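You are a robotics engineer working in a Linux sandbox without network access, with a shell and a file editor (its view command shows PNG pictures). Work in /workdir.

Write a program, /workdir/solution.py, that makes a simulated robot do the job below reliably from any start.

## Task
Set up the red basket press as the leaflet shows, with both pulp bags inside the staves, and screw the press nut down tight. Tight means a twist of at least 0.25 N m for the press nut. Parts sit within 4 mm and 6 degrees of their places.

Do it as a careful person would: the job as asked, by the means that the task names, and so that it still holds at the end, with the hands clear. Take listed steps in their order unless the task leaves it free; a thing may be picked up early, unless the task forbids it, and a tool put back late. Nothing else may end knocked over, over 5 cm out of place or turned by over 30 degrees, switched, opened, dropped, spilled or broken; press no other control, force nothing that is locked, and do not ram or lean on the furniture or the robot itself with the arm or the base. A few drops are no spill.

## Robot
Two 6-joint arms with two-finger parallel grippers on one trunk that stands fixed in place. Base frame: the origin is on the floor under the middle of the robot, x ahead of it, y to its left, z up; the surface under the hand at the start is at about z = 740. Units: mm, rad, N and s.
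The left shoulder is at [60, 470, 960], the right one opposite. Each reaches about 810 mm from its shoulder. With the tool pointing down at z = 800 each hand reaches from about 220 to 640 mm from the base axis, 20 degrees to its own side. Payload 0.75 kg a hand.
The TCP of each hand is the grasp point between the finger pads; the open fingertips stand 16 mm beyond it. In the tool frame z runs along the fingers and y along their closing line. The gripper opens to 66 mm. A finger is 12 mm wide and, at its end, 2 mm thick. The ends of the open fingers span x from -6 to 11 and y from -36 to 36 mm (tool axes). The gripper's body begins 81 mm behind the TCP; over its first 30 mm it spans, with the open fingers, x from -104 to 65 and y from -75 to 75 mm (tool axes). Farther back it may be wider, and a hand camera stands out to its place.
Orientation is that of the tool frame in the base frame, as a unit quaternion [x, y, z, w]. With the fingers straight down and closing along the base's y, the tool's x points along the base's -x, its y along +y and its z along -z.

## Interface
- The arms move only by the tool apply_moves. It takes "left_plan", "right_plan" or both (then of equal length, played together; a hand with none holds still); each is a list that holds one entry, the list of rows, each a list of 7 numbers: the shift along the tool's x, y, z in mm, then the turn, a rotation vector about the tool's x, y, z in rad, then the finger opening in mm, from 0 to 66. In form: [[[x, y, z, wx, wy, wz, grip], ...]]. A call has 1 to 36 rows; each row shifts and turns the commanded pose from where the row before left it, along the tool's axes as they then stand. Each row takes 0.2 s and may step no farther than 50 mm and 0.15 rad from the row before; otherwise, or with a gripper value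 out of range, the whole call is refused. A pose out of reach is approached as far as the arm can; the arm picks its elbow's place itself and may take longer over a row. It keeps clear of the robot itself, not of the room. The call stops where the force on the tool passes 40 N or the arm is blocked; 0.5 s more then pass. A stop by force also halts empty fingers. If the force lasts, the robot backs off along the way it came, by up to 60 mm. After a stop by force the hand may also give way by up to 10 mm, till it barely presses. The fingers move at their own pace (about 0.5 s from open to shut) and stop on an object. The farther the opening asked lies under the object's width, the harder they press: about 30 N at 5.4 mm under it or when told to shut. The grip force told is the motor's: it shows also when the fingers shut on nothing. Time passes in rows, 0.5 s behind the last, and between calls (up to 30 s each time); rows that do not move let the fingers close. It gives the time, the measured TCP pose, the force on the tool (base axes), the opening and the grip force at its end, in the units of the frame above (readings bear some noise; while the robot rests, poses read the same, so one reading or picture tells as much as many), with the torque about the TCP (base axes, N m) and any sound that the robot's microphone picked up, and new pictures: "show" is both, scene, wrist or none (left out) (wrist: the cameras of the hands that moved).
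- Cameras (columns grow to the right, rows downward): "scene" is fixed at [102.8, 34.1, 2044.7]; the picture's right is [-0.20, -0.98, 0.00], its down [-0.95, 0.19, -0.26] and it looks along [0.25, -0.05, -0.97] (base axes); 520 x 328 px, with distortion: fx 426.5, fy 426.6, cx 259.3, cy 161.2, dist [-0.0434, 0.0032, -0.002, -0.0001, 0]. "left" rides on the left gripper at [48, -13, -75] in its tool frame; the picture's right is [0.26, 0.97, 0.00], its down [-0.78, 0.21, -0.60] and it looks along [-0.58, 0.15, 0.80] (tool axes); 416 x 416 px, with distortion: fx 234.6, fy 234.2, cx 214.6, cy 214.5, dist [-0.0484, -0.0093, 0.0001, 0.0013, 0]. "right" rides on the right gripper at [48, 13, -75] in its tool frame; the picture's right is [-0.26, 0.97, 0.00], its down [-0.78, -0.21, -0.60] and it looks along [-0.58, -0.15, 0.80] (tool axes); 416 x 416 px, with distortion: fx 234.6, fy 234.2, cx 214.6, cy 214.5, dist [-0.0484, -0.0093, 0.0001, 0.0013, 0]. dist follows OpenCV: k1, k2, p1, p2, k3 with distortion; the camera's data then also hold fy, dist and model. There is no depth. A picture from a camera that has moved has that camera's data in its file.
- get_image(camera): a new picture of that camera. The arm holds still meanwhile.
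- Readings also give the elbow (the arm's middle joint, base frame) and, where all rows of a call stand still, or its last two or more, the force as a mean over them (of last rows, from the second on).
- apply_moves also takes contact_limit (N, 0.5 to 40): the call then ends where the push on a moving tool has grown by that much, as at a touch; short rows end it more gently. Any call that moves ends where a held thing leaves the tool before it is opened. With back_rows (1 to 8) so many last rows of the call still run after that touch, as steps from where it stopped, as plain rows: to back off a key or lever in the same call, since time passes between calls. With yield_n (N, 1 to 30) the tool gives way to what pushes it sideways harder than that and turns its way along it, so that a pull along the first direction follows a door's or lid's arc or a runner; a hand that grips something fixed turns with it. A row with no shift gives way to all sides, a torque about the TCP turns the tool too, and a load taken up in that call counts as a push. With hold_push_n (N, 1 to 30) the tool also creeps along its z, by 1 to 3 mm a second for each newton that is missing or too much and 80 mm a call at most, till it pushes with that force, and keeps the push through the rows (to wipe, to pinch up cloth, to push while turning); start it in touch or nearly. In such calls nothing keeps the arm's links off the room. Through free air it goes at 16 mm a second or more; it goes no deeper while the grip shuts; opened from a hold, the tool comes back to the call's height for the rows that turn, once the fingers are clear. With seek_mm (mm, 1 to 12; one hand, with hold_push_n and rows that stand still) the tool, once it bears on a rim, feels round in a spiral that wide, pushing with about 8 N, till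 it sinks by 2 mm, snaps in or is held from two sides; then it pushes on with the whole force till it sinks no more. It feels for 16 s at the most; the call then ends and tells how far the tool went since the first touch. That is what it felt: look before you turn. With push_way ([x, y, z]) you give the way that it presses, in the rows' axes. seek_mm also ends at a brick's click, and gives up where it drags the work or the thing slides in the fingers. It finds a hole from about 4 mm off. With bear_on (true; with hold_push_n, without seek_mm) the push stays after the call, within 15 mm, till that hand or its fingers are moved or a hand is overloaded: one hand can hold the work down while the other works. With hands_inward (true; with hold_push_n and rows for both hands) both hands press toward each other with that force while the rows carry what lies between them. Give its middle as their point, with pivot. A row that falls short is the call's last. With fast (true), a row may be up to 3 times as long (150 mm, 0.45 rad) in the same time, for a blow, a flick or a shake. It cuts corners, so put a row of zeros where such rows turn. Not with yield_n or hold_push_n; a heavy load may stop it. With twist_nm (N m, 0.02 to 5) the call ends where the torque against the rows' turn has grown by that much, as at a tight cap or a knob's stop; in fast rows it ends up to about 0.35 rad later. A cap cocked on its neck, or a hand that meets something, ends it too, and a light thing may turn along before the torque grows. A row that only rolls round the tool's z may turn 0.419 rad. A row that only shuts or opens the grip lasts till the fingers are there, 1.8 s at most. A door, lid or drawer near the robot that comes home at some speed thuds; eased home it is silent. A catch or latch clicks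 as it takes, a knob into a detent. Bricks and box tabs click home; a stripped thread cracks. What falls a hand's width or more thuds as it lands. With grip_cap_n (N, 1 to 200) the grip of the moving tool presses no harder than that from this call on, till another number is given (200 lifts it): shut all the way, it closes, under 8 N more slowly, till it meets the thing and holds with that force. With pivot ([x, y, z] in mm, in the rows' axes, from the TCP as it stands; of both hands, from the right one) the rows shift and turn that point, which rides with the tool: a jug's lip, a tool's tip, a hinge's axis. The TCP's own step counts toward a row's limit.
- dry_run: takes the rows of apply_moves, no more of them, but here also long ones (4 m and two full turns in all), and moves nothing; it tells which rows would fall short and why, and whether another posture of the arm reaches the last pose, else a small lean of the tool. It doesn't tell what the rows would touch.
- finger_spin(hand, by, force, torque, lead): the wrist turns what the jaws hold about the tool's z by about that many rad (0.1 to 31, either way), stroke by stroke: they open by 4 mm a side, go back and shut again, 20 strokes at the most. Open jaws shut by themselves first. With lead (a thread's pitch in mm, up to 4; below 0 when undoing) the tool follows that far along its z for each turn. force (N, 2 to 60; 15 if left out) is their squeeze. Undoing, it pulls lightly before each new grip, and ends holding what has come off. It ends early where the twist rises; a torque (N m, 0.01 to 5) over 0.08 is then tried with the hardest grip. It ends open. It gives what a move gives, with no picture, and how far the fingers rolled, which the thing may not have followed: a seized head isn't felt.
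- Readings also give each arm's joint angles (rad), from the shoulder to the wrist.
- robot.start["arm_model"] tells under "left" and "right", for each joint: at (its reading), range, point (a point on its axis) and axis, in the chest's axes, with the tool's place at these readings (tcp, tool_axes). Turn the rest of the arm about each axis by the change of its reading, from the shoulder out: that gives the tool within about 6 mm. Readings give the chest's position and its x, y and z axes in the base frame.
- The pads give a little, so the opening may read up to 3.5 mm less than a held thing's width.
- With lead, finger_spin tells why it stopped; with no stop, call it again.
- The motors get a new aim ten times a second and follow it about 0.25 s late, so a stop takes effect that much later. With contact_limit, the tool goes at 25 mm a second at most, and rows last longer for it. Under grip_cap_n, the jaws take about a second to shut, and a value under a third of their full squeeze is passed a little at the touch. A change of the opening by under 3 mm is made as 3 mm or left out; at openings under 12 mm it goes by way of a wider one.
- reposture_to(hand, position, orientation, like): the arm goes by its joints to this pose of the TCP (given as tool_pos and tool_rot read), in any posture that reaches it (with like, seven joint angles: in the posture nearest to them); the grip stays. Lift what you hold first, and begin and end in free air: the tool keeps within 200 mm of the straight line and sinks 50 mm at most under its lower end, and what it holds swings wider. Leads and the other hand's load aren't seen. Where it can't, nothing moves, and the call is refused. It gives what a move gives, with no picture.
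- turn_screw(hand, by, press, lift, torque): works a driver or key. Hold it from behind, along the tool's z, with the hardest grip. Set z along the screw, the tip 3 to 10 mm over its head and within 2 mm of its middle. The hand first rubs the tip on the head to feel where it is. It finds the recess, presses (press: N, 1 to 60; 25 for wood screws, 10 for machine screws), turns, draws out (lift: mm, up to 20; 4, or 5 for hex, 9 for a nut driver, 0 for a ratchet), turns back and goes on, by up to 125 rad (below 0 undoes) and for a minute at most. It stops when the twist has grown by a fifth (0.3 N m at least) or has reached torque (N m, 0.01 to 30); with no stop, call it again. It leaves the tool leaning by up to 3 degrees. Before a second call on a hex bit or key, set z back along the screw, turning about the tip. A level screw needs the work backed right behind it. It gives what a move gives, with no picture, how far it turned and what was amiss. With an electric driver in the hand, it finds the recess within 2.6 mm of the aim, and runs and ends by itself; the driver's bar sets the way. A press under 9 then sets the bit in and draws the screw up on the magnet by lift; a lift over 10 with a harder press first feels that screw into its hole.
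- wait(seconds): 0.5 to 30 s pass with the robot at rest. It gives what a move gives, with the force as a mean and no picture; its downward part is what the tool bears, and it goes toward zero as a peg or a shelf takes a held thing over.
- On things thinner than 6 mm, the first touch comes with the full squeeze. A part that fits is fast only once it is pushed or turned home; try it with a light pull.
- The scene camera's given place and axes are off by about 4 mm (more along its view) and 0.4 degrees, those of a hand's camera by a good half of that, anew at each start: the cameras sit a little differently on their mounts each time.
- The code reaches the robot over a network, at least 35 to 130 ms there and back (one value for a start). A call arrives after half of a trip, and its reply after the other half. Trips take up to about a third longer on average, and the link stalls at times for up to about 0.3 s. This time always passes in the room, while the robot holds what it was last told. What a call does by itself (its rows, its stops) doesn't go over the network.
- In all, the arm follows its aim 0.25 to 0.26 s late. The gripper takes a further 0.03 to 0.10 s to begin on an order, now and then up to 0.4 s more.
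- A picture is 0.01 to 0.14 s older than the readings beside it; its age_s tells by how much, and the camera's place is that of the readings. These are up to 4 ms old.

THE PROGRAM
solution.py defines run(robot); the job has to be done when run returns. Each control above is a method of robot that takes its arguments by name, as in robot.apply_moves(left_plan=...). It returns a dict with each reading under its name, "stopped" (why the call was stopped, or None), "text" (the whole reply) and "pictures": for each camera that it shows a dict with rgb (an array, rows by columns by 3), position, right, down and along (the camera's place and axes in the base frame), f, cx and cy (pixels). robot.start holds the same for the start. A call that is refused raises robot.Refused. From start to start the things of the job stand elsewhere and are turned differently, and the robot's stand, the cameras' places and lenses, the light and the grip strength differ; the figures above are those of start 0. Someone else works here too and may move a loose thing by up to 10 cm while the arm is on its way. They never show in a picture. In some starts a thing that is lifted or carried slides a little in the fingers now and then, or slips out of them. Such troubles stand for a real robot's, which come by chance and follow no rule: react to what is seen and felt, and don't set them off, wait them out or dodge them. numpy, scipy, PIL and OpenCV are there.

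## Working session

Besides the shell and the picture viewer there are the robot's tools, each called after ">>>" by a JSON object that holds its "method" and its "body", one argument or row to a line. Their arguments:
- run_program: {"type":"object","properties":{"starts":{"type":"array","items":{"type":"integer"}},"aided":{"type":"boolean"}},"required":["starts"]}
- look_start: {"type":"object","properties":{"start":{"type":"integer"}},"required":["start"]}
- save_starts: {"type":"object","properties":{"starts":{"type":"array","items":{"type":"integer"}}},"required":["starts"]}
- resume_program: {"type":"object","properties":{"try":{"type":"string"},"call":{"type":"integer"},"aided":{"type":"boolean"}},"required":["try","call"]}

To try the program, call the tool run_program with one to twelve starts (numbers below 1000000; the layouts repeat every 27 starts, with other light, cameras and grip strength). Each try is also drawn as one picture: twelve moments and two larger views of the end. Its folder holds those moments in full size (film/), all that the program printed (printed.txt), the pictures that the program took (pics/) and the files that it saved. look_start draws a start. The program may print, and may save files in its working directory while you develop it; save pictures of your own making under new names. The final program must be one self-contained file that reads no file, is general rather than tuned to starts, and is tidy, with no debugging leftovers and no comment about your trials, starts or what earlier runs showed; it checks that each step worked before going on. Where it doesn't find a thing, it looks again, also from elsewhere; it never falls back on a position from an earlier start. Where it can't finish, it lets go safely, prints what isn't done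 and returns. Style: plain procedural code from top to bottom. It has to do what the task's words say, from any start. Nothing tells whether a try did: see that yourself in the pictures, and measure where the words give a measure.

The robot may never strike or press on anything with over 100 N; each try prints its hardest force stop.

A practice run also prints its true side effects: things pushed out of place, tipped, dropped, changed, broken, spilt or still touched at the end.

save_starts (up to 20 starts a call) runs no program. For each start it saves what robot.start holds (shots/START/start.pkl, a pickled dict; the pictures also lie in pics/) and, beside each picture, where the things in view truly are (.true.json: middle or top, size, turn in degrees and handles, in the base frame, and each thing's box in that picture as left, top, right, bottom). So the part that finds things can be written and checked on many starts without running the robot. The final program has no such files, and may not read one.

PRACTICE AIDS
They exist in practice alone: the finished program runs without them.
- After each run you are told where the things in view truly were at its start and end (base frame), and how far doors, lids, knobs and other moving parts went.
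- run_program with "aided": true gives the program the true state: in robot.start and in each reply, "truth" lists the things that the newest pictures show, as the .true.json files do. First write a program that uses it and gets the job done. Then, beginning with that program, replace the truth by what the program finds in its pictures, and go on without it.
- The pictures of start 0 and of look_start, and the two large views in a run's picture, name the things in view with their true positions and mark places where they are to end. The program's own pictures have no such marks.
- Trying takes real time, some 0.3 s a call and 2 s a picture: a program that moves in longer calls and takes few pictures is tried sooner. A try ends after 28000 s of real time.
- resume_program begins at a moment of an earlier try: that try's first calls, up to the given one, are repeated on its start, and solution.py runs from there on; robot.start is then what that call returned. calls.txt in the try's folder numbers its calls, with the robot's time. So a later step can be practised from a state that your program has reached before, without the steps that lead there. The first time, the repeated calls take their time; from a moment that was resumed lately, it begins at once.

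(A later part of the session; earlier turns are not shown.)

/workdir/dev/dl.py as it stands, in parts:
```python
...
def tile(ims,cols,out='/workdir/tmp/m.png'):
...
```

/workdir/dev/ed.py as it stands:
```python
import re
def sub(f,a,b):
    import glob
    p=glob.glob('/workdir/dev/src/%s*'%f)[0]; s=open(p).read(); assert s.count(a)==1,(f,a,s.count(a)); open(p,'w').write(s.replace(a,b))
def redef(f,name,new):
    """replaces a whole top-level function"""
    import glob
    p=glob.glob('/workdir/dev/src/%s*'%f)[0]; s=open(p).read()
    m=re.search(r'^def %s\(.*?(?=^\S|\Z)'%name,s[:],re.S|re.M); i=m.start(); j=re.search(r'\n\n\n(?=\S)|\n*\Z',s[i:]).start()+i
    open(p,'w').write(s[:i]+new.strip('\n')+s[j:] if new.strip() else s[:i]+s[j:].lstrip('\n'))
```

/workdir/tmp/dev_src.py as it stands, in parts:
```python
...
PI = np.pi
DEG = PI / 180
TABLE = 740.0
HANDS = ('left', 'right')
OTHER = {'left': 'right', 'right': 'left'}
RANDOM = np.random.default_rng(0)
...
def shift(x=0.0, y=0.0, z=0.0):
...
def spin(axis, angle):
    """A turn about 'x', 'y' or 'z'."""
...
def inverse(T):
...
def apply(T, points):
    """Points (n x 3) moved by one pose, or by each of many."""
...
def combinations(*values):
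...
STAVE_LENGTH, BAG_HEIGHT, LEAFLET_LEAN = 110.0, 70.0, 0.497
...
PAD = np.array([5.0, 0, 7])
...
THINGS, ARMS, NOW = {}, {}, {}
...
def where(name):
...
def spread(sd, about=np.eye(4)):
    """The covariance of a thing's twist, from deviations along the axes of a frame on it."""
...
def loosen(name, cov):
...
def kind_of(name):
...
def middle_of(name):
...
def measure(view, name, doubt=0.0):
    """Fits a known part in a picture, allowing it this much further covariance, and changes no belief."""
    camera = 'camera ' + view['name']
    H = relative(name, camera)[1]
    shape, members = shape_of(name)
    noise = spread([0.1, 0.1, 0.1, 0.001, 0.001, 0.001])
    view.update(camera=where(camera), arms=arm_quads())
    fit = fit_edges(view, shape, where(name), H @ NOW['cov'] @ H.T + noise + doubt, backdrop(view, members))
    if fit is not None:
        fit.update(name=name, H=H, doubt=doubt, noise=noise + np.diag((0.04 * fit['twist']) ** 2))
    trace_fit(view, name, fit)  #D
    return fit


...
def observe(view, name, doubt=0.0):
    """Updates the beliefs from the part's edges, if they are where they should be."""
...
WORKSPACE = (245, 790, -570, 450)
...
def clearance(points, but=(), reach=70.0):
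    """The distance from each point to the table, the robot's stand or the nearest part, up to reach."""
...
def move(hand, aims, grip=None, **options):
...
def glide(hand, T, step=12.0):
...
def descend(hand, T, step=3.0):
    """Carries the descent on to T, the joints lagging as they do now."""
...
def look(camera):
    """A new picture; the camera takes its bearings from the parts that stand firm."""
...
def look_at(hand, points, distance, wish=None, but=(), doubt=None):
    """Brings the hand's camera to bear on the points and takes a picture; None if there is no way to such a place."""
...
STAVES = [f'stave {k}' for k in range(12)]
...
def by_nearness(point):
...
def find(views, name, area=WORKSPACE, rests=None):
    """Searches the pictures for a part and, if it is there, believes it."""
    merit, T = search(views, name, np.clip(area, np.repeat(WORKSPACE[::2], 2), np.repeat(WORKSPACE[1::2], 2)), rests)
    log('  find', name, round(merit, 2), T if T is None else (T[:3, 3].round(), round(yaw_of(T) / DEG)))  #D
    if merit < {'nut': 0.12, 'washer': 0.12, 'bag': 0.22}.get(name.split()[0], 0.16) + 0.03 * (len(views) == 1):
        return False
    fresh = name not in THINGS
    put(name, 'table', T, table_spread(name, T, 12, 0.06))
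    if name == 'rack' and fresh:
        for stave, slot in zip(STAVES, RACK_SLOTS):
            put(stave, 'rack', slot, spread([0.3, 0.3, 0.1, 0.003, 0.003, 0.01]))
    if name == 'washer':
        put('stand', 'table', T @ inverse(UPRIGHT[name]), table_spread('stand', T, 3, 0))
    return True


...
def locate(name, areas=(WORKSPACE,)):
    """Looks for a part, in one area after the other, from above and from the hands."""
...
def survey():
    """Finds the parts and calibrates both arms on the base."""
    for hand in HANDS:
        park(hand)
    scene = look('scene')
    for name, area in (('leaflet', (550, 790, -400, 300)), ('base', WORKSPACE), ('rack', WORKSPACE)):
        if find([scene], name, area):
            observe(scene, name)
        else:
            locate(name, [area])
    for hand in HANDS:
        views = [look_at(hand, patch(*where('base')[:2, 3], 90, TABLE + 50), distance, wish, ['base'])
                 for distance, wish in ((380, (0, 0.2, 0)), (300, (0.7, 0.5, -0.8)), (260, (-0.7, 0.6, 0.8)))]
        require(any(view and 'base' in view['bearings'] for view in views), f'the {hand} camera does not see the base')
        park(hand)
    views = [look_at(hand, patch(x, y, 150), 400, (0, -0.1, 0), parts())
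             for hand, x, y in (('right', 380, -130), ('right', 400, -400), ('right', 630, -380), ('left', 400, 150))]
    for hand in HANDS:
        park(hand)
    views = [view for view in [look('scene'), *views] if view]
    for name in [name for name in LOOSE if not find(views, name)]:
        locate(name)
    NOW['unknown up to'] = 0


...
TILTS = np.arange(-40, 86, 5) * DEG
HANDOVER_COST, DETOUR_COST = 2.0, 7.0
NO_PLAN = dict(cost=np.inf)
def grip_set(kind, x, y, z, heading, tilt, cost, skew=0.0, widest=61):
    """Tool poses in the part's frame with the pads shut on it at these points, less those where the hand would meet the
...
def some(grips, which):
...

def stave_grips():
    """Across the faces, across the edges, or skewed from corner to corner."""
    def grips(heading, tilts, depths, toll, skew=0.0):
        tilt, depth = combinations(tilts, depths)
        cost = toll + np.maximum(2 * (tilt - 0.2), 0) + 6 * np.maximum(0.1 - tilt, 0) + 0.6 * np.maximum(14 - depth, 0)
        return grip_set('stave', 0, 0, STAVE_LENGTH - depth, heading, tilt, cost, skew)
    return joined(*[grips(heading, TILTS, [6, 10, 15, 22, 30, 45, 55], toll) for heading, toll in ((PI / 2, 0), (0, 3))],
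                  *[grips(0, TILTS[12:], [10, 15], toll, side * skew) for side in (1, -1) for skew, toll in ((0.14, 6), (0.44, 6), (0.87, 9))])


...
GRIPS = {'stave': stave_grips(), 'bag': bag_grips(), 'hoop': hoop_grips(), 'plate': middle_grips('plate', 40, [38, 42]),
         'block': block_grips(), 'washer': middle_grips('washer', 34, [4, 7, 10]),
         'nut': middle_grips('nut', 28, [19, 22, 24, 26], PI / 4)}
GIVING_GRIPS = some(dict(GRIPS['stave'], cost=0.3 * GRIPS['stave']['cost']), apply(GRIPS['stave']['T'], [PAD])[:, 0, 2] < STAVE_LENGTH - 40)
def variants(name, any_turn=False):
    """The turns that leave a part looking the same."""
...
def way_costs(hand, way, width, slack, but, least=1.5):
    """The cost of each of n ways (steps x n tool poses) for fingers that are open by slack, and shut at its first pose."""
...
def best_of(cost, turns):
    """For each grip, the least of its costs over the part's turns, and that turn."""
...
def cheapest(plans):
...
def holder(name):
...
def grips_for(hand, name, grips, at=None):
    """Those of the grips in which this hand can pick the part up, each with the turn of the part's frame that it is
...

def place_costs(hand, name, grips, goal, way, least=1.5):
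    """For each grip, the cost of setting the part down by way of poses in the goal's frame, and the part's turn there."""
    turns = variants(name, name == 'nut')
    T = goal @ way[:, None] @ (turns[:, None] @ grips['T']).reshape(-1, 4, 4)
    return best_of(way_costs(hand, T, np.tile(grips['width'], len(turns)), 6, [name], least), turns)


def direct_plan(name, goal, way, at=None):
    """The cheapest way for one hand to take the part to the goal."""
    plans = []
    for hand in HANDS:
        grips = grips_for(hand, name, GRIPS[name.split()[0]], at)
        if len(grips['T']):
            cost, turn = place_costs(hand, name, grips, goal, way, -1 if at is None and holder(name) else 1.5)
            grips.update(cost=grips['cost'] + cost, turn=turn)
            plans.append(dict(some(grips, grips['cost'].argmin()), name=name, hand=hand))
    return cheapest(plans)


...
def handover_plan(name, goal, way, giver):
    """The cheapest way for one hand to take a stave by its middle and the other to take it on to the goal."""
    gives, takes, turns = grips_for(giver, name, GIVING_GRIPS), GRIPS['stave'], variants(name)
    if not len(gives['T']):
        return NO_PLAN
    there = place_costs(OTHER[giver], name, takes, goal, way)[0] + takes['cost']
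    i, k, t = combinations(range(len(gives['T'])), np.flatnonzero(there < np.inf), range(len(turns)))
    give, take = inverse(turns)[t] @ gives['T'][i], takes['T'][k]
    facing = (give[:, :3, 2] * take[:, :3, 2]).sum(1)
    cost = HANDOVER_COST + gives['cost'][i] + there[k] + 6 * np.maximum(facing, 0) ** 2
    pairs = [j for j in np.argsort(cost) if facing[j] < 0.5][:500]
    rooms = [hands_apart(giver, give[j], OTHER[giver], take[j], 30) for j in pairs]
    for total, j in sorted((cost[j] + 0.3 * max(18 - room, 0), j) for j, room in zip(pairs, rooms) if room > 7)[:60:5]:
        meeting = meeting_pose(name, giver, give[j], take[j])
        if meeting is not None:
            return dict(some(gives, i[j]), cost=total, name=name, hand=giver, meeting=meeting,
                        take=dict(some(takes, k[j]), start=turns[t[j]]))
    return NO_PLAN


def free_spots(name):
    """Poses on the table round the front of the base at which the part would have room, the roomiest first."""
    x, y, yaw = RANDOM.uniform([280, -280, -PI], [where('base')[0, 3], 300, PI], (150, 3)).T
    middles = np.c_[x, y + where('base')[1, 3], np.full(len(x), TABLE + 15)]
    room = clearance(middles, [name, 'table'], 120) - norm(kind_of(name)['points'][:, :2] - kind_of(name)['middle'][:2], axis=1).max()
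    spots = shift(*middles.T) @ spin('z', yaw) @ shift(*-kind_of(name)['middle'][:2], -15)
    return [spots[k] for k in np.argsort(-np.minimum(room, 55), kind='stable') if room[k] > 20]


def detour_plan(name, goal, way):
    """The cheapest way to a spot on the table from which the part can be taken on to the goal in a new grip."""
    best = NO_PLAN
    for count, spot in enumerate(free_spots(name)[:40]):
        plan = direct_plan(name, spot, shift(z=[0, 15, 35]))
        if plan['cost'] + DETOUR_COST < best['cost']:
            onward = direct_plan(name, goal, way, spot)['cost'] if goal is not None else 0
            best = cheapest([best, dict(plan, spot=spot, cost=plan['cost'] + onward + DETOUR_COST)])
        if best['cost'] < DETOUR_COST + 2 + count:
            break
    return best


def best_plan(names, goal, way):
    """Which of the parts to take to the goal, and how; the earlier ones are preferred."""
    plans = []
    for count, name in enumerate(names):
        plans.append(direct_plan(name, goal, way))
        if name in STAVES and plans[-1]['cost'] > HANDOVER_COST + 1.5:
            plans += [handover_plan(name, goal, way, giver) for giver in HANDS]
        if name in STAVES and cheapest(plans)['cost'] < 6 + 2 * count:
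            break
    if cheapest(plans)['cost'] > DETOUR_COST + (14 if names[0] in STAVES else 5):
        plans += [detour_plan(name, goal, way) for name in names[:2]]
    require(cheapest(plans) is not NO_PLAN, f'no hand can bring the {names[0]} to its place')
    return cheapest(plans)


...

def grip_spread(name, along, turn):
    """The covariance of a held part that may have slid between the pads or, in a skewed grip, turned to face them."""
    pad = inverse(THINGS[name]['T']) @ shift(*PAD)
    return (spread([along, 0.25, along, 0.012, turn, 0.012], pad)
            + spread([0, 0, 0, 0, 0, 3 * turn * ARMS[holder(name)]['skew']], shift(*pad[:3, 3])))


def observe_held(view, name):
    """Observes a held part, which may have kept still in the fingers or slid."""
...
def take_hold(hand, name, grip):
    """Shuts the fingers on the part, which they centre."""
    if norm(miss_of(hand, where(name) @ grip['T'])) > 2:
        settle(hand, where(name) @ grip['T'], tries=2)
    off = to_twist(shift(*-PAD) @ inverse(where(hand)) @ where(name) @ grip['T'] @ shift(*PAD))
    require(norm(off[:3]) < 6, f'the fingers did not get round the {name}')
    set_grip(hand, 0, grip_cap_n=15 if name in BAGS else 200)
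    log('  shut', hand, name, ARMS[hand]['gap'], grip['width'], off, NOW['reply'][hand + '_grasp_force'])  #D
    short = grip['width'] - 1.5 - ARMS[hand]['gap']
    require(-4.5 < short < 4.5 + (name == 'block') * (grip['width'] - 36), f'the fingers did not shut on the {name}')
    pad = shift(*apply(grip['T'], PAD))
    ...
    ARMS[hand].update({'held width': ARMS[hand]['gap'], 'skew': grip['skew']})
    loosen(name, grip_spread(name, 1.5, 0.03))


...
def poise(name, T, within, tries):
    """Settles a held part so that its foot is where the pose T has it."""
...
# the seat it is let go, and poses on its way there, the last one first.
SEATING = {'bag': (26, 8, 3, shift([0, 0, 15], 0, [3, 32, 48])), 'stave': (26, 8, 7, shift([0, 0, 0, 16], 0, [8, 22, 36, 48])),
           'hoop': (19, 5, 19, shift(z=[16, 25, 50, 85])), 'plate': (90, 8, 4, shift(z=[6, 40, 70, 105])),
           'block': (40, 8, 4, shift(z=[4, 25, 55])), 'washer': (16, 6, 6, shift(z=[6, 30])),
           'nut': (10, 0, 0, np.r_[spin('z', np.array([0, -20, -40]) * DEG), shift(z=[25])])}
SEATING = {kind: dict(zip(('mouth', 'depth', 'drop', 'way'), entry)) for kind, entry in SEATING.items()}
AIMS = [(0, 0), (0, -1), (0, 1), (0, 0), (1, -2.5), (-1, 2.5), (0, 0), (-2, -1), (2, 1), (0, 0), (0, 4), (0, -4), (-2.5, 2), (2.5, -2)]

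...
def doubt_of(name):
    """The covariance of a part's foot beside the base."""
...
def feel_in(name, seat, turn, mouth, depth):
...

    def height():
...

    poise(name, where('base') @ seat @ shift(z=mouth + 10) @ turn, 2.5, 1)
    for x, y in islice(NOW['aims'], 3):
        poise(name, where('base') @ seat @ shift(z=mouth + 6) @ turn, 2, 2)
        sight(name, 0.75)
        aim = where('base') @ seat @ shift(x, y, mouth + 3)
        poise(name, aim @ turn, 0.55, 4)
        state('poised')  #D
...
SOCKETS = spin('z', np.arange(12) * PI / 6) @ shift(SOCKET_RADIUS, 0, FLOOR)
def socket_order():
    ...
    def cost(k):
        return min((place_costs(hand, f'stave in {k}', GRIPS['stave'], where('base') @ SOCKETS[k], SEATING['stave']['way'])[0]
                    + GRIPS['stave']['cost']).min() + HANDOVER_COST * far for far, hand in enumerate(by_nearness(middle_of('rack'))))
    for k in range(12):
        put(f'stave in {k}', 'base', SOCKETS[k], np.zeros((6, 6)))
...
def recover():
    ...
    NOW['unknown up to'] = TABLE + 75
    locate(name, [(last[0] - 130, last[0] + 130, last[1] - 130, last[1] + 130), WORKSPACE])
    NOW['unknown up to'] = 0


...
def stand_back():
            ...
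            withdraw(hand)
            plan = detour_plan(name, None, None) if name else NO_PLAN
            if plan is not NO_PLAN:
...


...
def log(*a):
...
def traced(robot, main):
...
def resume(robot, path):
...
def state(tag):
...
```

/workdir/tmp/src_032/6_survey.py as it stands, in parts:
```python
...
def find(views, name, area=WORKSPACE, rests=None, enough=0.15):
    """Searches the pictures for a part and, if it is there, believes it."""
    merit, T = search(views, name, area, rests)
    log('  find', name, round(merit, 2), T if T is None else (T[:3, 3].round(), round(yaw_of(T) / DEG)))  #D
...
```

```bash
cd /workdir && export OMP_NUM_THREADS=1 OPENBLAS_NUM_THREADS=1 && cat > dev/m9.py <<'E'
def rest(robot):
    resume(robot, '038_start9/ck/mishap0333.gz')
    name, seat, turn = NOW['job']; hand = holder(name)
    for rep in range(2):
        poise(name, where('base') @ seat @ shift(z=32) @ turn, 2, 2)
        observe(look(hand), name, grip_spread(name, 0.8, 0.025)); state('own')
        poise(name, where('base') @ seat @ shift(z=30) @ turn, 0.55, 4); state('poised')
        observe(look(hand), name); state('own again')
        for d in ([9, 1, 1], [1, 9, 1]):
            R = (where('base') @ seat)[:3, :3]
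            view = look_at(OTHER[hand], apply(where(name), kind_of(name)['marks']), 120, but=[name], doubt=R @ np.diag(d) @ R.T)
            observe(view, name, spread([1, 1, 1, .005, .005, .02])); state('other')
        for k in range(8):
            descend(hand, shift(z=-1.5) @ where(hand)); state('step')
        observe(look(OTHER[hand]), name, grip_spread(name, 0.8, 0.025)); state('other')
        observe(look(hand), name); state('own')
        glide(hand, shift(z=15) @ where(hand))
def run(robot): traced(robot, rest)
E
python dev/build.py dev/m9.py
```

```text
2054 lines
```

>>> {"method": "resume_program", "body": {
  "try": "038_start9",
  "call": 333
}}

```text
start 9: the program ran to its end; ended at 786 s after 44 calls; force stops 0; side effects: bp stave11 is still touched; picture: runs/039_start9/film.png
truly, at the start (base frame, mm): oak stave middle [381.0, 294.0, 803.0], turned -70.0 degrees; oak stave middle [398.0, 247.0, 803.0], turned -70.0 degrees; oak stave middle [416.0, 200.0, 803.0], turned -70.0 degrees; oak stave middle [443.0, 317.0, 803.0], turned -70.0 degrees; oak stave middle [460.0, 270.0, 803.0], turned -70.0 degrees; oak stave middle [478.0, 223.0, 803.0], turned -70.0 degrees; oak stave middle [505.0, 340.0, 803.0], turned -70.0 degrees; oak stave middle [522.0, 293.0, 803.0], turned -70.0 degrees; oak stave middle [540.0, 246.0, 803.0], turned -70.0 degrees; oak stave middle [567.0, 363.0, 803.0], turned -70.0 degrees; oak stave middle [584.0, 316.0, 803.0], turned -70.0 degrees; oak stave middle [601.0, 269.0, 803.0], turned -70.0 degrees; pulp bag middle [265.0, 247.0, 775.0], turned 105.0 degrees; pulp bag middle [303.0, -14.0, 775.0], turned -92.0 degrees; iron hoop middle [481.0, -218.0, 751.0], turned -21.0 degrees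; pressing plate middle [311.0, -248.0, 765.0], turned -73.0 degrees
truly, at the end (base frame, mm): oak stave middle [498.0, 49.0, 825.0], turned 150.0 degrees; oak stave middle [395.0, 245.0, 803.0], turned -69.0 degrees; oak stave middle [413.0, 199.0, 803.0], turned -69.0 degrees; oak stave middle [526.0, 0.0, 825.0], turned -90.0 degrees; oak stave middle [442.0, 49.0, 825.0], turned 30.0 degrees; oak stave middle [475.0, 223.0, 803.0], turned -69.0 degrees; oak stave middle [498.0, -48.0, 825.0], turned -150.0 degrees; oak stave middle [470.0, 56.0, 825.0], turned -180.0 degrees; oak stave middle [536.0, 247.0, 803.0], turned -69.0 degrees; oak stave middle [519.0, -28.0, 825.0], turned -120.0 degrees; oak stave middle [519.0, 28.0, 825.0], turned -60.0 degrees; oak stave middle [422.0, 29.0, 866.0], turned -114.0 degrees; pulp bag middle [445.0, 0.0, 805.0], turned 89.0 degrees; pulp bag middle [496.0, 0.0, 805.0], turned -91.0 degrees; iron hoop middle [481.0, -218.0, 751.0], turned -21.0 degrees; pressing plate middle [311.0, -248.0, 765.0], turned -73.0 degrees
```

```bash
cd /workdir && grep -v "settle\|travel\|rack\|base n" runs/039_start9/log.txt | sed 's/  */ /g; s/\[ /[/g; s/ gap.*//' | grep -v "move#.* right 7 \|move#.* left" | cut -c1-130
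```

```text
 picture #335 ['right']
 fit right stave 9 n=110 sh=0.35 m=0.77 s=1.7 [0.49 0.43 0.21 0.13 -0.4 -0.09] sw -0.32 
== own [0.9 -2. 33.2 -0.5 0.2 0.4] sd [0.24 0.52 0.62 0.35 0.16 0.52]
== poised [-2. 3.3 26.2 0.8 -0. -0.3] sd [0.49 0.67 0.71 0.36 0.18 0.52]
 picture #340 ['right']
 fit right stave 9 n=142 sh=0.46 m=0.76 s=1.8 [-0.17 0.14 -0.17 -0.04 0.11 -0.22] sw -0.23 
== own again [-2. 3.2 26. 0.9 -0.1 -0.5] sd [0.19 0.4 0.52 0.28 0.12 0.35]
 picture #342 ['left']
 fit left stave 9 n=60 sh=0.21 m=0.77 s=7.4 [-0.72 0.08 0.16 0.34 -0.31 1.7 ] sw -0.59 
== other [-0.7 2.5 26. 0.5 0.2 1.2] sd [0.46 0.78 0.52 0.36 0.24 1.05]
 picture #344 ['left']
 fit left stave 9 n=68 sh=0.26 m=0.84 s=4.4 [-0.21 -0.63 -0.63 0.14 -0.05 1.19] sw -0.56 
== other [-0.3 2.8 25.5 0.3 0.3 2.5] sd [0.73 0.73 0.89 0.39 0.33 1.44]
 move#345 right 2 lag [1.8 10.3 13.5 -0.6 -13. -2.9] at [424.6 21.5 899.2] F [-2.4 -2.4 0.9]
== step [-0.3 2.7 25.5 0.3 0.3 2.6] sd [0.73 0.73 0.89 0.39 0.33 1.44]
 move#346 right 2 lag [2. 10.4 17.5 -5.3 -9.3 0.3] at [425.2 23.2 899.6] F [1. 0.8 0.8]
== step [0.2 0.1 25.9 -0.1 0.2 2.6] sd [0.75 0.75 0.9 0.39 0.33 1.45]
 move#347 right 2 lag [1.6 10. 19.6 -4.8 -11. -0.7] at [425.1 23.5 898.5] F [0.6 0.7 0.8]
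== step [0.5 -0.1 24.7 -0.1 0.2 2.6] sd [0.75 0.75 0.9 0.39 0.33 1.45]
 move#348 right 2 lag [1.7 13.8 15.3 -4.9 -3.8 0.5] at [425.5 23.7 898.2] F [2.4 1.3 6.9]
== step [0.1 -1.2 24.5 -0.5 0.3 2.6] sd [0.77 0.77 0.92 0.39 0.33 1.45]
 move#349 right 2 lag [2. 14.4 18.3 -3.9 -5.7 0. ] at [426. 23.9 898.1] F [0.4 1.6 7.5]
== step [-0.4 -1.8 24.4 -0.6 0.4 2.6] sd [0.78 0.78 0.92 0.39 0.33 1.45]
 move#350 right 2 lag [2.1 16.2 20.2 -3.7 -9.4 -0.3] at [426. 23.8 898.1] F [-1.4 -1.5 6.9]
== step [-0.4 -1.7 24.4 -0.6 0.4 2.6] sd [0.78 0.78 0.92 0.39 0.33 1.45]
 move#351 right 2 lag [1.6 17.6 22.3 -2.3 -10.9 -1.7] at [426.2 24.1 898.1] F [0.5 -0.1 7.5]
== step [-0.5 -2.2 24.3 -0.7 0.4 2.6] sd [0.78 0.79 0.92 0.39 0.33 1.45]
 move#352 right 2 lag [1.3 19.3 22.2 -2.9 -7.9 -0.9] at [426.4 24.8 897.9] F [-0.3 0.7 7.6]
== step [-0.4 -3.3 24.1 -1. 0.4 2.6] sd [0.8 0.8 0.93 0.39 0.34 1.45]
 picture #353 ['left']
 fit left stave 9 n=61 sh=0.23 m=0.37 s=0.6 [-0.45 -1.05 0.03 -0.8 0.28 -0.31] sw 0.02 NO
== other [-0.3 -3.3 24.1 -1. 0.4 2.6] sd [0.79 0.79 0.93 0.39 0.33 1.45]
 picture #354 ['right']
 fit right stave 9 n=107 sh=0.35 m=0.61 s=10.1 [0.71 -1.17 -1.35 0.22 0.54 -3.05] sw 0.04 
== own [-1. -2.3 22.9 -1.2 -0.1 -0.4] sd [0.21 0.31 0.39 0.26 0.15 0.69]
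 move#355 right 2 lag [1.4 -16. -3.8 -10.5 -0.5 13.7] at [425.7 26.1 913. ] F [-0.2 -0.1 -1.5]
 picture #357 ['right']
 fit right stave 9 n=118 sh=0.38 m=0.63 s=4.1 [-0.05 -0.8 1.28 -0.91 0.13 -0.39] sw -0.06 
== own [-1.8 0.4 35. 0.9 -0.1 -0.7] sd [0.22 0.49 0.59 0.34 0.14 0.54]
== poised [-1.2 1.3 29. 0.2 -0. 0.2] sd [0.58 0.72 0.74 0.36 0.17 0.55]
 picture #362 ['right']
 fit right stave 9 n=107 sh=0.41 m=0.62 s=0.5 [-0.04 0.01 0.15 0.01 0.06 0.09] sw 0.02 
== own again [-1. 1. 29.5 0.1 -0.1 0.3] sd [0.2 0.39 0.54 0.29 0.12 0.46]
 picture #364 ['left']
 fit left stave 9 n=38 sh=0.13 m=0.73 s=2.5 [-0.49 -0.58 0.15 0.12 -0.11 1.04] sw -0.33 
== other [-0.3 1.9 28.9 -0. 0. 1.4] sd [0.47 0.78 0.83 0.38 0.27 1.1 ]
 picture #366 ['left']
 fit left stave 9 n=69 sh=0.24 m=0.78 s=7.6 [-0.25 -0.75 -0.46 -0.14 0.21 2.32] sw -0.70 
== other [0.6 2.6 28. 0.2 -0.3 3.7] sd [0.54 0.98 1.06 0.44 0.28 1.21]
 move#367 right 2 lag [6.8 12.3 9.8 -0.1 -10.5 -1.6] at [424.2 23.8 901.2] F [-0.5 -1.9 0.5]
== step [0.8 2.9 27.1 0.3 -0.3 3.7] sd [0.54 0.99 1.06 0.44 0.28 1.21]
 move#368 right 2 lag [6.9 13.7 9.4 -0.7 -7.2 -1.4] at [424.6 24.3 900.6] F [-0.9 -1.1 0.4]
== step [0.7 1.9 26.6 0.1 -0.3 3.7] sd [0.57 1. 1.07 0.44 0.29 1.21]
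 move#369 right 2 lag [6.7 13.4 13.6 0.6 -9.1 -2.5] at [425. 24.7 900.3] F [0.1 -0.3 0.7]
== step [0.4 1.1 26.3 -0. -0.2 3.7] sd [0.57 1. 1.07 0.44 0.29 1.21]
 move#370 right 2 lag [6.4 14.2 11.8 2.2 -6. -5.4] at [425.2 24.8 898.9] F [1.6 0.2 2.8]
== step [0.3 0.8 24.8 -0.1 -0.2 3.6] sd [0.59 1.01 1.08 0.44 0.29 1.21]
 move#371 right 2 lag [6.3 16.4 10.8 3.2 -3.4 -3.3] at [425.6 25. 898.5] F [1.7 0.1 3.9]
== step [-0.2 0.1 24.5 -0.3 -0. 3.7] sd [0.61 1.03 1.08 0.45 0.29 1.21]
 move#372 right 2 lag [6.9 17.9 11.2 2.1 -2.7 -4.2] at [425.9 25.2 898.2] F [1.4 0.2 6.9]
== step [-0.3 -0.6 24.2 -0.5 -0.1 3.6] sd [0.62 1.03 1.09 0.45 0.29 1.21]
 move#373 right 2 lag [5.7 19.1 12.8 4.7 -1.7 -6.8] at [426.1 25.8 898.1] F [0.7 1.3 9.4]
== step [-0.3 -1.6 24. -0.7 0.1 3.5] sd [0.63 1.04 1.09 0.45 0.29 1.21]
 move#374 right 2 lag [5.8 20. 16.3 5. -6. -7.3] at [426.2 25.9 898.1] F [0.9 0.4 7.5]
== step [-0.4 -1.7 24. -0.7 0.1 3.5] sd [0.63 1.04 1.09 0.45 0.29 1.21]
 picture #375 ['left']
 fit left stave 9 n=37 sh=0.13 m=0.81 s=0.7 [0.34 -0.24 0.04 0.04 -0.14 0.81] sw -0.17 
== other [-0.7 -1.5 24. -0.7 0.2 4.3] sd [0.83 1.9 1.32 1.06 0.47 1.17]
 picture #376 ['right']
 fit right stave 9 n=89 sh=0.27 m=0.72 s=8.6 [-0.17 -1.2 2.21 -2.06 -0.43 -0.05] sw -0.02 
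== own [-0.5 -0.4 26.1 1.3 0.7 4.3] sd [0.21 0.42 0.44 0.3 0.15 0.72]
 move#377 right 2 lag [3.5 -9. -14.9 -5.2 4.1 11.5] at [425.2 25.5 913.4] F [0. 0.2 -0.6]
END calls 377 real 56 cpu 7
CHECKPOINT end 377
```

```bash
cd /workdir && sed -n 151,200p runs/038_start25/log.txt | sed 's/  */ /g; s/\[ /[/g' | cut -c1-140
```

```text
PLAN #60 bag 0 left pick cost 27.6 t35 z55 w35 skew 20 -> spot [317. 122.]
 travel left 1 [-0.38 0.97 0.85 -0.62 1.13 1.39]
 move#61 left 7 lag [1.7 8.2 6.7 7. -13.1 12.8] at [592.4 136.4 847.5] F [-4.9 1.7 0.3] gap 49.8 
 picture #62 ['left']
 fit left base n=198 sh=0.22 m=0.76 s=1.3 [-0.43 -0.05 -0.27 0.04 0.02 -0.05] sw 0.32 
 fit left rack None
 fit left bag 0 n=140 sh=0.43 m=0.68 s=2.4 [-4.77 -1.4 -0.02 0.21 -0.11 -1.99] sw -0.18 
 move#63 left 7 lag [-1.6 12. 10.3 12.2 4.6 -8.4] at [590.2 137. 838. ] F [0.8 0.4 0.7] gap 49.8 
 settle left 0 [-2.82 -0.17 -1.39]
 move#64 left 7 lag [-1.4 6.9 16.5 11.1 4. -6.3] at [588.1 136.4 835.4] F [0.3 0.2 0.2] gap 49.8 
 settle left 1 [-0.65 0.28 1.2 ]
 move#65 left 6 lag [-1.8 4.5 23.3 13.3 5.2 -4.8] at [589. 136. 804.6] F [0.3 -1.1 0.8] gap 49.8 
 move#66 left 7 lag [-0.2 12.5 14.1 6.5 2.4 -3.8] at [585.5 137.3 804.8] F [0.5 0.9 1.4] gap 49.8 
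 settle left 0 [2.03 -0.71 -1.18]
 move#67 left 7 lag [3.2 1.8 27.3 6.9 -4.4 2.6] at [586.6 134.3 801.3] F [-1.4 1.1 0.1] gap 49.8 
 settle left 1 [0.92 2.38 2.33]
 move#68 left 2 lag [3.3 1.4 25.5 10.9 -0.8 -5.3] at [586.7 133.8 800.8] F [-3.8 0.6 1.4] gap 38.0 {'grip_cap_n': 15} 
 shut left bag 0 38.0 35.30181692341748 [0.62 0.91 -3.28 -0.01 0. 0. ] 12.5
 move#69 left 8 lag [1.5 -28.4 -0.9 11.6 5.3 -14.3] at [587.6 133.2 836. ] F [1. 0.1 -3.6] gap 38.0 
 picture #70 ['left']
 fit left base n=172 sh=0.19 m=0.76 s=0.8 [-0.15 -0.07 -0.06 0. 0.01 -0.02] sw 0.29 
 fit left rack None
 fit left bag 0 n=147 sh=0.42 m=0.62 s=5.8 [0.57 2.26 0.22 0.89 -0.03 -0.11] sw 0.19 
 fit left bag 0 n=148 sh=0.42 m=0.61 s=4.8 [0.44 2.45 0.31 0.88 0. -0.1 ] sw 0.13 
MISHAP #70 no hand can bring the bag 0 to its place
CHECKPOINT mishap 70
 move#71 left 2 lag [0.8 -11.7 -8.7 3.4 2.1 -5.6] at [588.1 133.6 837. ] F [-0.3 0.7 -3.4] gap 38.0 
MISHAP #71 no hand can bring the bag 0 to its place
CHECKPOINT mishap 71
 move#72 left 2 lag [1.3 -10.9 -7.7 1.1 2.1 -3.6] at [588.3 133.5 837.6] F [-0.3 -0.7 -3.2] gap 38.0 
MISHAP #72 no hand can bring the bag 0 to its place
CHECKPOINT mishap 72
 move#73 left 2 lag [1. -11.5 -4.8 0.5 0. -2.4] at [588.6 133.6 838.1] F [-0.3 -0.2 -3.2] gap 38.0 
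MISHAP #73 no hand can bring the bag 0 to its place
CHECKPOINT mishap 73
GAVE UP no hand can bring the bag 0 to its place
 move#74 left 2 lag [0.2 -4.6 -10.1 5.7 4.1 -7.3] at [589.1 133.3 841.2] F [1. -1.1 -1.5] gap 48.0 
 move#75 left 19 lag [-45.6 29.8 -13.2 39.7 5.3 -44.4] at [292.1 500.8 1090.5] F [2.5 0.4 1.4] gap 48.0 
 move#76 right 2 lag [0.2 -14. 15. -4.7 -1.5 -0.7] at [513.6 -72.3 861.4] F [-0.5 -0.4 0.3] gap 66.0 
 move#77 right 18 lag [11.1 -0.1 -14.6 -24. 12.4 11.1] at [287. -501.5 1080.6] F [2.2 0.5 0.2] gap 66.0 
END calls 77 real 211 cpu 54
CHECKPOINT end 77
```

```bash
cd /workdir; ls dev
```

```text
ba.py
build.py
crop.py
dl.py
e2.py
e3.py
e4.py
ed.py
ex.py
f1.py
k0.py
k1.py
kin.py
lay.py
lg.sh
lib.py
m1.py
m2.py
m3.py
m4.py
m5.py
m6.py
m7.py
m8.py
m9.py
mesh.py
mont.py
mv.py
ov.py
p1.py
parts.py
pf.py
s1.py
src
st.py
t1.py
t2.py
t3.py
t4.py
t5.py
t6.py
trace.py
u1.py
u2.py
u3.py
u4.py
u5.py
u6.py
v1.py
v10.py
v11.py
v12.py
v2.py
v3.py
v4.py
v5.py
v6.py
v7.py
v8.py
v9.py
```

```bash
cd /workdir && export OMP_NUM_THREADS=1 OPENBLAS_NUM_THREADS=1 && cat > dev/m9.py <<'E'
def rest(robot):
    resume(robot, '038_start9/ck/mishap0333.gz')
    name, seat, turn = NOW['job']; hand = holder(name); arm = ARMS[hand]
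    poise(name, where('base') @ seat @ shift(z=60) @ turn, 2, 1)
    for j, trig in ((4, 0), (4, 1), (3, 1), (0, 1)):
        a0, q0 = arm['aim'].copy(), arm['q'].copy(); out = []
        for v in np.r_[np.arange(1, 11), np.arange(9, -11, -1)] * 1.5e-3:
            a = a0 + v * np.eye(6)[j]
            move(hand, [a - trig * 0.006 * np.eye(6)[1], a, a])
            out.append(np.r_[v, arm['q'] - q0] * 1e3)
        log('EXP', j, trig); log(np.array(out).T.round(1).tolist())
        move(hand, [a0])
def run(robot): traced(robot, rest)
E
python dev/build.py dev/m9.py
```

```text
2049 lines
```

>>> {"method": "resume_program", "body": {
  "try": "038_start9",
  "call": 333
}}

```text
start 9: the program ran to its end; ended at 879 s after 125 calls; force stops 0; side effects: bp stave11 is still touched; picture: runs/040_start9/film.png
truly, at the start (base frame, mm): oak stave middle [381.0, 294.0, 803.0], turned -70.0 degrees; oak stave middle [398.0, 247.0, 803.0], turned -70.0 degrees; oak stave middle [416.0, 200.0, 803.0], turned -70.0 degrees; oak stave middle [443.0, 317.0, 803.0], turned -70.0 degrees; oak stave middle [460.0, 270.0, 803.0], turned -70.0 degrees; oak stave middle [478.0, 223.0, 803.0], turned -70.0 degrees; oak stave middle [505.0, 340.0, 803.0], turned -70.0 degrees; oak stave middle [522.0, 293.0, 803.0], turned -70.0 degrees; oak stave middle [540.0, 246.0, 803.0], turned -70.0 degrees; oak stave middle [567.0, 363.0, 803.0], turned -70.0 degrees; oak stave middle [584.0, 316.0, 803.0], turned -70.0 degrees; oak stave middle [601.0, 269.0, 803.0], turned -70.0 degrees; pulp bag middle [265.0, 247.0, 775.0], turned 105.0 degrees; pulp bag middle [303.0, -14.0, 775.0], turned -92.0 degrees; iron hoop middle [481.0, -218.0, 751.0], turned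 -21.0 degrees; pressing plate middle [311.0, -248.0, 765.0], turned -73.0 degrees
truly, at the end (base frame, mm): oak stave middle [498.0, 49.0, 825.0], turned 150.0 degrees; oak stave middle [395.0, 245.0, 803.0], turned -69.0 degrees; oak stave middle [413.0, 199.0, 803.0], turned -69.0 degrees; oak stave middle [526.0, 0.0, 825.0], turned -90.0 degrees; oak stave middle [442.0, 49.0, 825.0], turned 30.0 degrees; oak stave middle [475.0, 223.0, 803.0], turned -69.0 degrees; oak stave middle [498.0, -48.0, 825.0], turned -150.0 degrees; oak stave middle [470.0, 56.0, 825.0], turned -180.0 degrees; oak stave middle [536.0, 247.0, 803.0], turned -69.0 degrees; oak stave middle [519.0, -28.0, 825.0], turned -120.0 degrees; oak stave middle [519.0, 28.0, 825.0], turned -60.0 degrees; oak stave middle [421.0, 28.0, 882.0], turned -114.0 degrees; pulp bag middle [445.0, 0.0, 805.0], turned 89.0 degrees; pulp bag middle [496.0, 0.0, 805.0], turned -91.0 degrees; iron hoop middle [481.0, -218.0, 751.0], turned -21.0 degrees; pressing plate middle [311.0, -248.0, 765.0], turned -73.0 degrees
```

```bash
cd /workdir && cat > tmp/pl.py <<'E'
import sys,re,numpy as np,glob,cv2
L=open(glob.glob('/workdir/runs/%s*/log.txt'%sys.argv[1])[0]).read().split('\n')
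E=[(l,np.array(eval(L[i+1]))) for i,l in enumerate(L) if l.startswith('EXP')]
W=np.full((330*((len(E)+1)//2),1200,3),255,np.uint8); cols=[(0,0,0),(255,0,0),(0,160,0),(0,0,255),(255,0,255),(0,170,170),(200,140,0)]
for k,(l,a) in enumerate(E):
    ox,oy=k%2*600+20,k//2*330+165
    for v in range(-20,21,5): cv2.line(W,(ox,oy-v*8),(ox+560,oy-v*8),(220,220,220),1)
    for r,c in zip(a,cols): cv2.polylines(W,[np.c_[ox+np.arange(len(r))*560/len(r),oy-r*8].astype(np.int32)],False,c,1,cv2.LINE_AA)
    cv2.putText(W,l,(ox,oy-145),0,.5,(0,0,0))
for k,c in enumerate(cols): cv2.putText(W,'q%d'%k if k else 'aim',(200+40*k,14),0,.5,c)
cv2.imwrite('/workdir/tmp/m.png',W[...,::-1])
E
python tmp/pl.py 040
```

```text
(no output)
```

View /workdir/tmp/m.png

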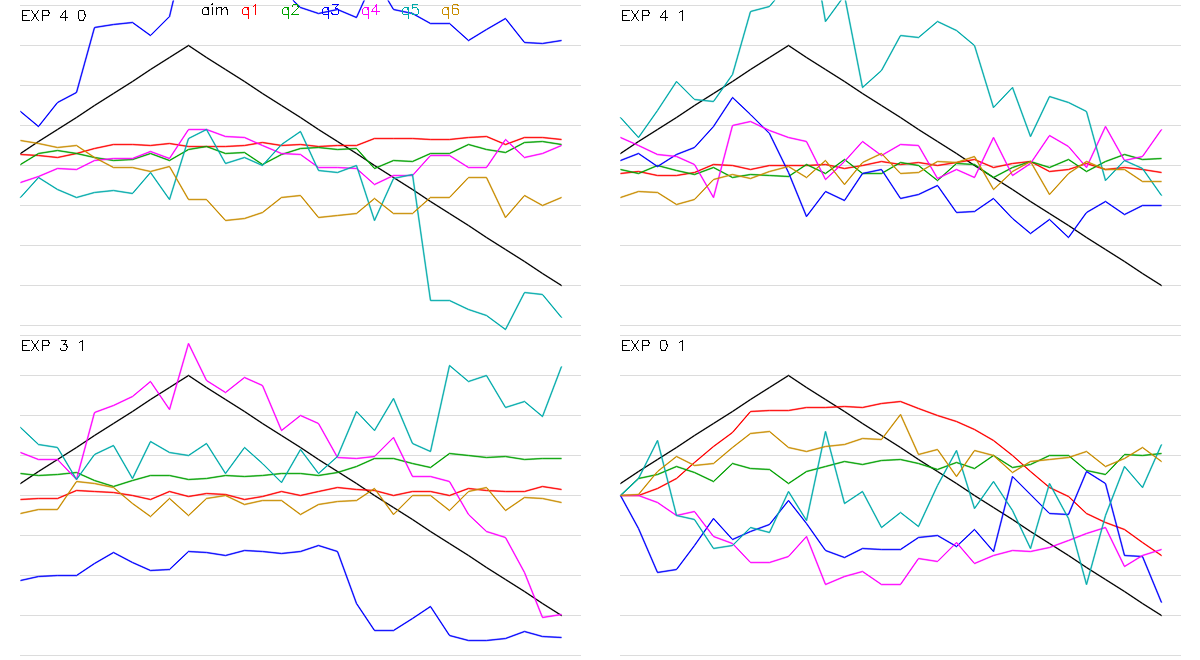

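```bash
cd /workdir && export OMP_NUM_THREADS=1 OPENBLAS_NUM_THREADS=1
python - <<'E'
exec(open('dev/ed.py').read())
redef('8','grip_spread','''
def grip_spread(name, along, turn):
    """The covariance of a held part that may have slid between the pads or, in a skewed grip, turned to face them.
    A stave's flat faces keep it from canting."""
    pad, cant = inverse(THINGS[name]['T']) @ shift(*PAD), 0.012 * (name not in STAVES)
    return (spread([along, 20 * cant, along, cant, turn, cant], pad)
            + spread([0, 0, 0, 0, 0, 3 * turn * ARMS[holder(name)]['skew']], shift(*pad[:3, 3])))
''')
sub('8',"loosen(name, grip_spread(name, 1.5, 0.03))","loosen(name, grip_spread(name, 1.5, 0.03) + spread([0, 0.25, 0, 0.007, 0, 0.007], grip['T'] @ shift(*PAD)))")
sub('3',"""        fit.update(name=name, H=H, doubt=doubt, noise=noise + np.diag((0.04 * fit['twist']) ** 2))""",
"""        # The bevels of a stave make its turn about its own axis hard to judge.
        bevels = spread([0, 0, 0, 0, 0, 0.1 * (name in STAVES and THINGS[name]['parent'] != 'table')])
        fit.update(name=name, H=H, doubt=doubt, noise=noise + bevels + np.diag((0.04 * fit['twist']) ** 2))""")
redef('8','sight','''
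def sight(name, enough, slid=0.5):
    """Looks at a held part over the base, with the other hand's camera too, till its place is known well enough."""
    hand = holder(name)
    observe(look(hand), name, grip_spread(name, slid, 0.03 * slid))
    for _ in range(2):
        state('sighted')  #D
        if np.sqrt(np.trace(doubt_of(name)[:2, :2])) < enough:
            break
        view = look_at(OTHER[hand], apply(where(name), kind_of(name)['marks']), 150, but=[name], doubt=doubt_of(name))
        if view and observe(view, name):
            enough = max(enough, 0.6)
''')
sub('8',"""    for x, y in islice(NOW['aims'], 3):
        poise(name, where('base') @ seat @ shift(z=mouth + 6) @ turn, 2, 2)
        sight(name, 0.75)
        aim = where('base') @ seat @ shift(x, y, mouth + 3)
""","""    for attempt, (x, y, yaw) in enumerate(islice(NOW['aims'], 3)):
        poise(name, where('base') @ seat @ shift(z=mouth + 6) @ turn, 2, 2)
        sight(name, 0.75 * (attempt < 2), 1.0 if attempt else 0.5)
        aim = where('base') @ seat @ shift(x, y, mouth + 3) @ spin('z', yaw * DEG)
""")
sub('8',"AIMS = [(0, 0), (0, -1), (0, 1), (0, 0), (1, -2.5), (-1, 2.5), (0, 0), (-2, -1), (2, 1), (0, 0), (0, 4), (0, -4), (-2.5, 2), (2.5, -2)]",
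"""# One attempt after the other is aimed so far off (x, y, degrees of yaw).
AIMS = [(0, 0, 0), (0, -1, 0), (0, 1, 0), (0, 0, 0), (1, -2.5, 0), (-1, 2.5, 0), (0, 0, 2.5), (0, 0, -2.5), (-2, -1, 0), (2, 1, 0),
        (0, 4, 0), (0, -4, 0), (0, 1.5, -2.5), (0, -1.5, 2.5), (-2.5, 2, 0), (2.5, -2, 0)]""")
redef('7','stave_grips','''
def stave_grips():
    """Across the faces or across the edges; at a stretch, with the very tips of the fingers."""
    narrow, tilt, depth = combinations([0, 1, 2], TILTS, [6, 10, 15, 22, 30, 45, 55])
    tips = narrow == 2
    cost = 3 * narrow + np.maximum(2 * (tilt - 0.2), 0) + 6 * np.maximum(0.1 - tilt, 0) + 0.6 * np.maximum(14 - depth, 0)
    grips = grip_set('stave', -5.0 * tips, 0, STAVE_LENGTH - depth, (narrow == 0) * PI / 2, tilt, np.where(tips & ((depth > 15) | (tilt < 0.6)), np.inf, cost))
    return some(grips, grips['cost'] < np.inf)
''')
sub('7','''def direct_plan(name, goal, way, at=None):
    """The cheapest way for one hand to take the part to the goal."""
    plans = []
    for hand in HANDS:
        grips = grips_for(hand, name, GRIPS[name.split()[0]], at)
        if len(grips['T']):
            cost, turn = place_costs(hand, name, grips, goal, way, -1 if at is None and holder(name) else 1.5)
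            grips.update(cost=grips['cost'] + cost, turn=turn)
            plans.append(dict(some(grips, grips['cost'].argmin()), name=name, hand=hand))
    return cheapest(plans)
''','''def direct_plan(name, picks, goal, way):
    """The cheapest way for one hand, given the grips in which each can pick the part up, to take it to the goal."""
    placings = {hand: grips_to(hand, name, picks[hand], goal, way, -1 if holder(name) else 1.5) for hand in HANDS}
    return cheapest(dict(some(grips, grips['cost'].argmin()), name=name, hand=hand) for hand, grips in placings.items() if len(grips['T']))
''')
redef('7','place_costs','''
def grips_to(hand, name, grips, goal, way, least=1.5):
    """Those of the grips in which this hand can set the part down by way of poses in the goal's frame, each with the
    part's turn there."""
    turns = variants(name, name == 'nut')
    T = goal @ way[:, None] @ (turns[:, None] @ grips['T']).reshape(-1, 4, 4)
    cost, turn = best_of(way_costs(hand, T, np.tile(grips['width'], len(turns)), 6, [name], least), turns)
    return some(dict(grips, cost=grips['cost'] + cost, turn=turn), cost < np.inf)


def picks_of(name):
    return {hand: grips_for(hand, name, GRIPS[name.split()[0]]) for hand in HANDS}
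''')
sub('7',"""    gives, takes, turns = grips_for(giver, name, GIVING_GRIPS), GRIPS['stave'], variants(name)
    if not len(gives['T']):
        return NO_PLAN
    there = place_costs(OTHER[giver], name, takes, goal, way)[0] + takes['cost']
    i, k, t = combinations(range(len(gives['T'])), np.flatnonzero(there < np.inf), range(len(turns)))
""","""    gives, takes, turns = grips_for(giver, name, GIVING_GRIPS), grips_to(OTHER[giver], name, GRIPS['stave'], goal, way), variants(name)
    i, k, t = combinations(np.arange(len(gives['T'])), np.arange(len(takes['T'])), np.arange(len(turns)))
""")
sub('7',"gives['cost'][i] + there[k] +","gives['cost'][i] + takes['cost'][k] +")
redef('7','free_spots','''
def free_spots(name):
    """Poses on the table round the base at which the part would have room, the roomier ones first."""
    x, y, yaw = RANDOM.uniform([-165, -330, -PI], [60, 330, PI], (1200, 3)).T
    spots = shift(where('base')[0, 3] + x, where('base')[1, 3] + y, TABLE) @ spin('z', yaw) @ shift(*-kind_of(name)['middle'][:2])
    points = apply(spots, kind_of(name)['points'][::4])
    room = clearance(points.reshape(-1, 3), [name, 'table']).reshape(len(spots), -1).min(1)
    return [spots[k] for k in np.argsort(-np.minimum(room, 45), kind='stable') if room[k] > 18]
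''')
redef('7','detour_plan','''
def detour_plan(name, goal=None, way=None):
    """The cheapest way to a spot on the table from which the part can be taken on to the goal in a new grip."""
    def shortlist(grips):
        return some(grips, np.argsort(grips['cost'])[:120:2])
    picks, best = {hand: shortlist(grips) for hand, grips in picks_of(name).items()}, NO_PLAN
    onward = [] if goal is None else [(hand, shortlist(grips_to(hand, name, GRIPS[name.split()[0]], goal, way))) for hand in HANDS]
    least = sum(min([grips['cost'].min(initial=np.inf) for _, grips in choice], default=0) for choice in (picks.items(), onward))
    for count, spot in enumerate(free_spots(name)[:250] if least < np.inf else []):
        then = min([grips_for(hand, name, grips, spot)['cost'].min(initial=np.inf) for hand, grips in onward], default=0)
        if then + DETOUR_COST < best['cost']:
            plan = direct_plan(name, picks, spot, shift(z=[0, 15, 35]))
            best = cheapest([best, dict(plan, spot=spot, cost=plan['cost'] + then + DETOUR_COST)])
        if best['cost'] < DETOUR_COST + least + 1 + count / 10:
            break
    return best
''')
sub('7',"plans.append(direct_plan(name, goal, way))","plans.append(direct_plan(name, picks_of(name), goal, way))")
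sub('9',"""        return min((place_costs(hand, f'stave in {k}', GRIPS['stave'], where('base') @ SOCKETS[k], SEATING['stave']['way'])[0]
                    + GRIPS['stave']['cost']).min() + HANDOVER_COST * far for far, hand in enumerate(by_nearness(middle_of('rack'))))
""","""        return min(grips_to(hand, f'stave in {k}', GRIPS['stave'], where('base') @ SOCKETS[k], SEATING['stave']['way'])['cost'].min(initial=np.inf)
                   + HANDOVER_COST * far for far, hand in enumerate(by_nearness(middle_of('rack'))))
""")
sub('9',"detour_plan(name, None, None)","detour_plan(name)")
sub('8',"shift([0, 0, 0, 16], 0, [8, 22, 36, 48])","shift([0, 0, 0, 10], 0, [12, 22, 36, 48])")
sub('8',"'stave': (26, 8, 7,","'stave': (26, 8, 9,")
sub('6',"np.clip(area, np.repeat(WORKSPACE[::2], 2), np.repeat(WORKSPACE[1::2], 2)), rests)","area, rests)")
sub('6',"(550, 790, -400, 300)","(650, 900, -400, 200)")
sub('9',"""    locate(name, [(last[0] - 130, last[0] + 130, last[1] - 130, last[1] + 130), WORKSPACE])
""","""    near = np.repeat(last[:2], 2) + [-130, 130, -130, 130]
    locate(name, [np.clip(near, np.repeat(WORKSPACE[::2], 2), np.repeat(WORKSPACE[1::2], 2)), WORKSPACE])
""")
E
(python dev/p1.py -k bag,block 2 4 6 9 12 15 16 17 18 19 > tmp/a.txt & python dev/p1.py -k bag,block 13 21 24 25 26 > tmp/b.txt; wait; cat tmp/a.txt tmp/b.txt); (python dev/p1.py -k stave 13 26 > tmp/a.txt & python dev/p1.py -k stave 2 24 > tmp/b.txt; wait; cat tmp/a.txt tmp/b.txt)
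```

```text
 2 bag:l5 bag:l6 block:r8 4s
 4 bag:r3 bag:l12 block:r4 6s
 6 bag:l9 bag:lT13 block:r3 5s
 9 bag:l5 bag:l11 block:r17s-23 5s
12 bag:r4 bag:rT13 block:r1 7s
15 bag:l8 bag:r11 block:r13 8s
16 bag:r4 bag:rT13 block:r1 6s
17 bag:l4 bag:r6 block:r9s11 3s
18 bag:r4 bag:l7 block:r9s-23 5s
19 bag:l3 bag:l8 block:r7s-11 5s
13 bag:r14s-11 bag:r10 block:r10s-11 7s
21 bag:l5 bag:l7 block:r7 4s
24 bag:l6 bag:l6 block:r7s-11 4s
25 bag:l7 bag:lT24s11 block:r2 5s
26 bag:r3 bag:r10 block:r12 2s
13 lH25 l2 l1 l1 lH6 lH6 lH4 lH8 lH6 lH6 l3 l9 67s
26 lH6 l4 lH4 lH4 r1 lH9 r8 r1 r2 r9 lH17 lT11 75s
 2 lH6 l4 lH5 l3 l2 l2 l1 l0 l2 l1 lH17 l12 39s
24 lH6 l4 lH4 l2 l3 l2 l1 l0 l2 lT11 lT11 l12 34s
```

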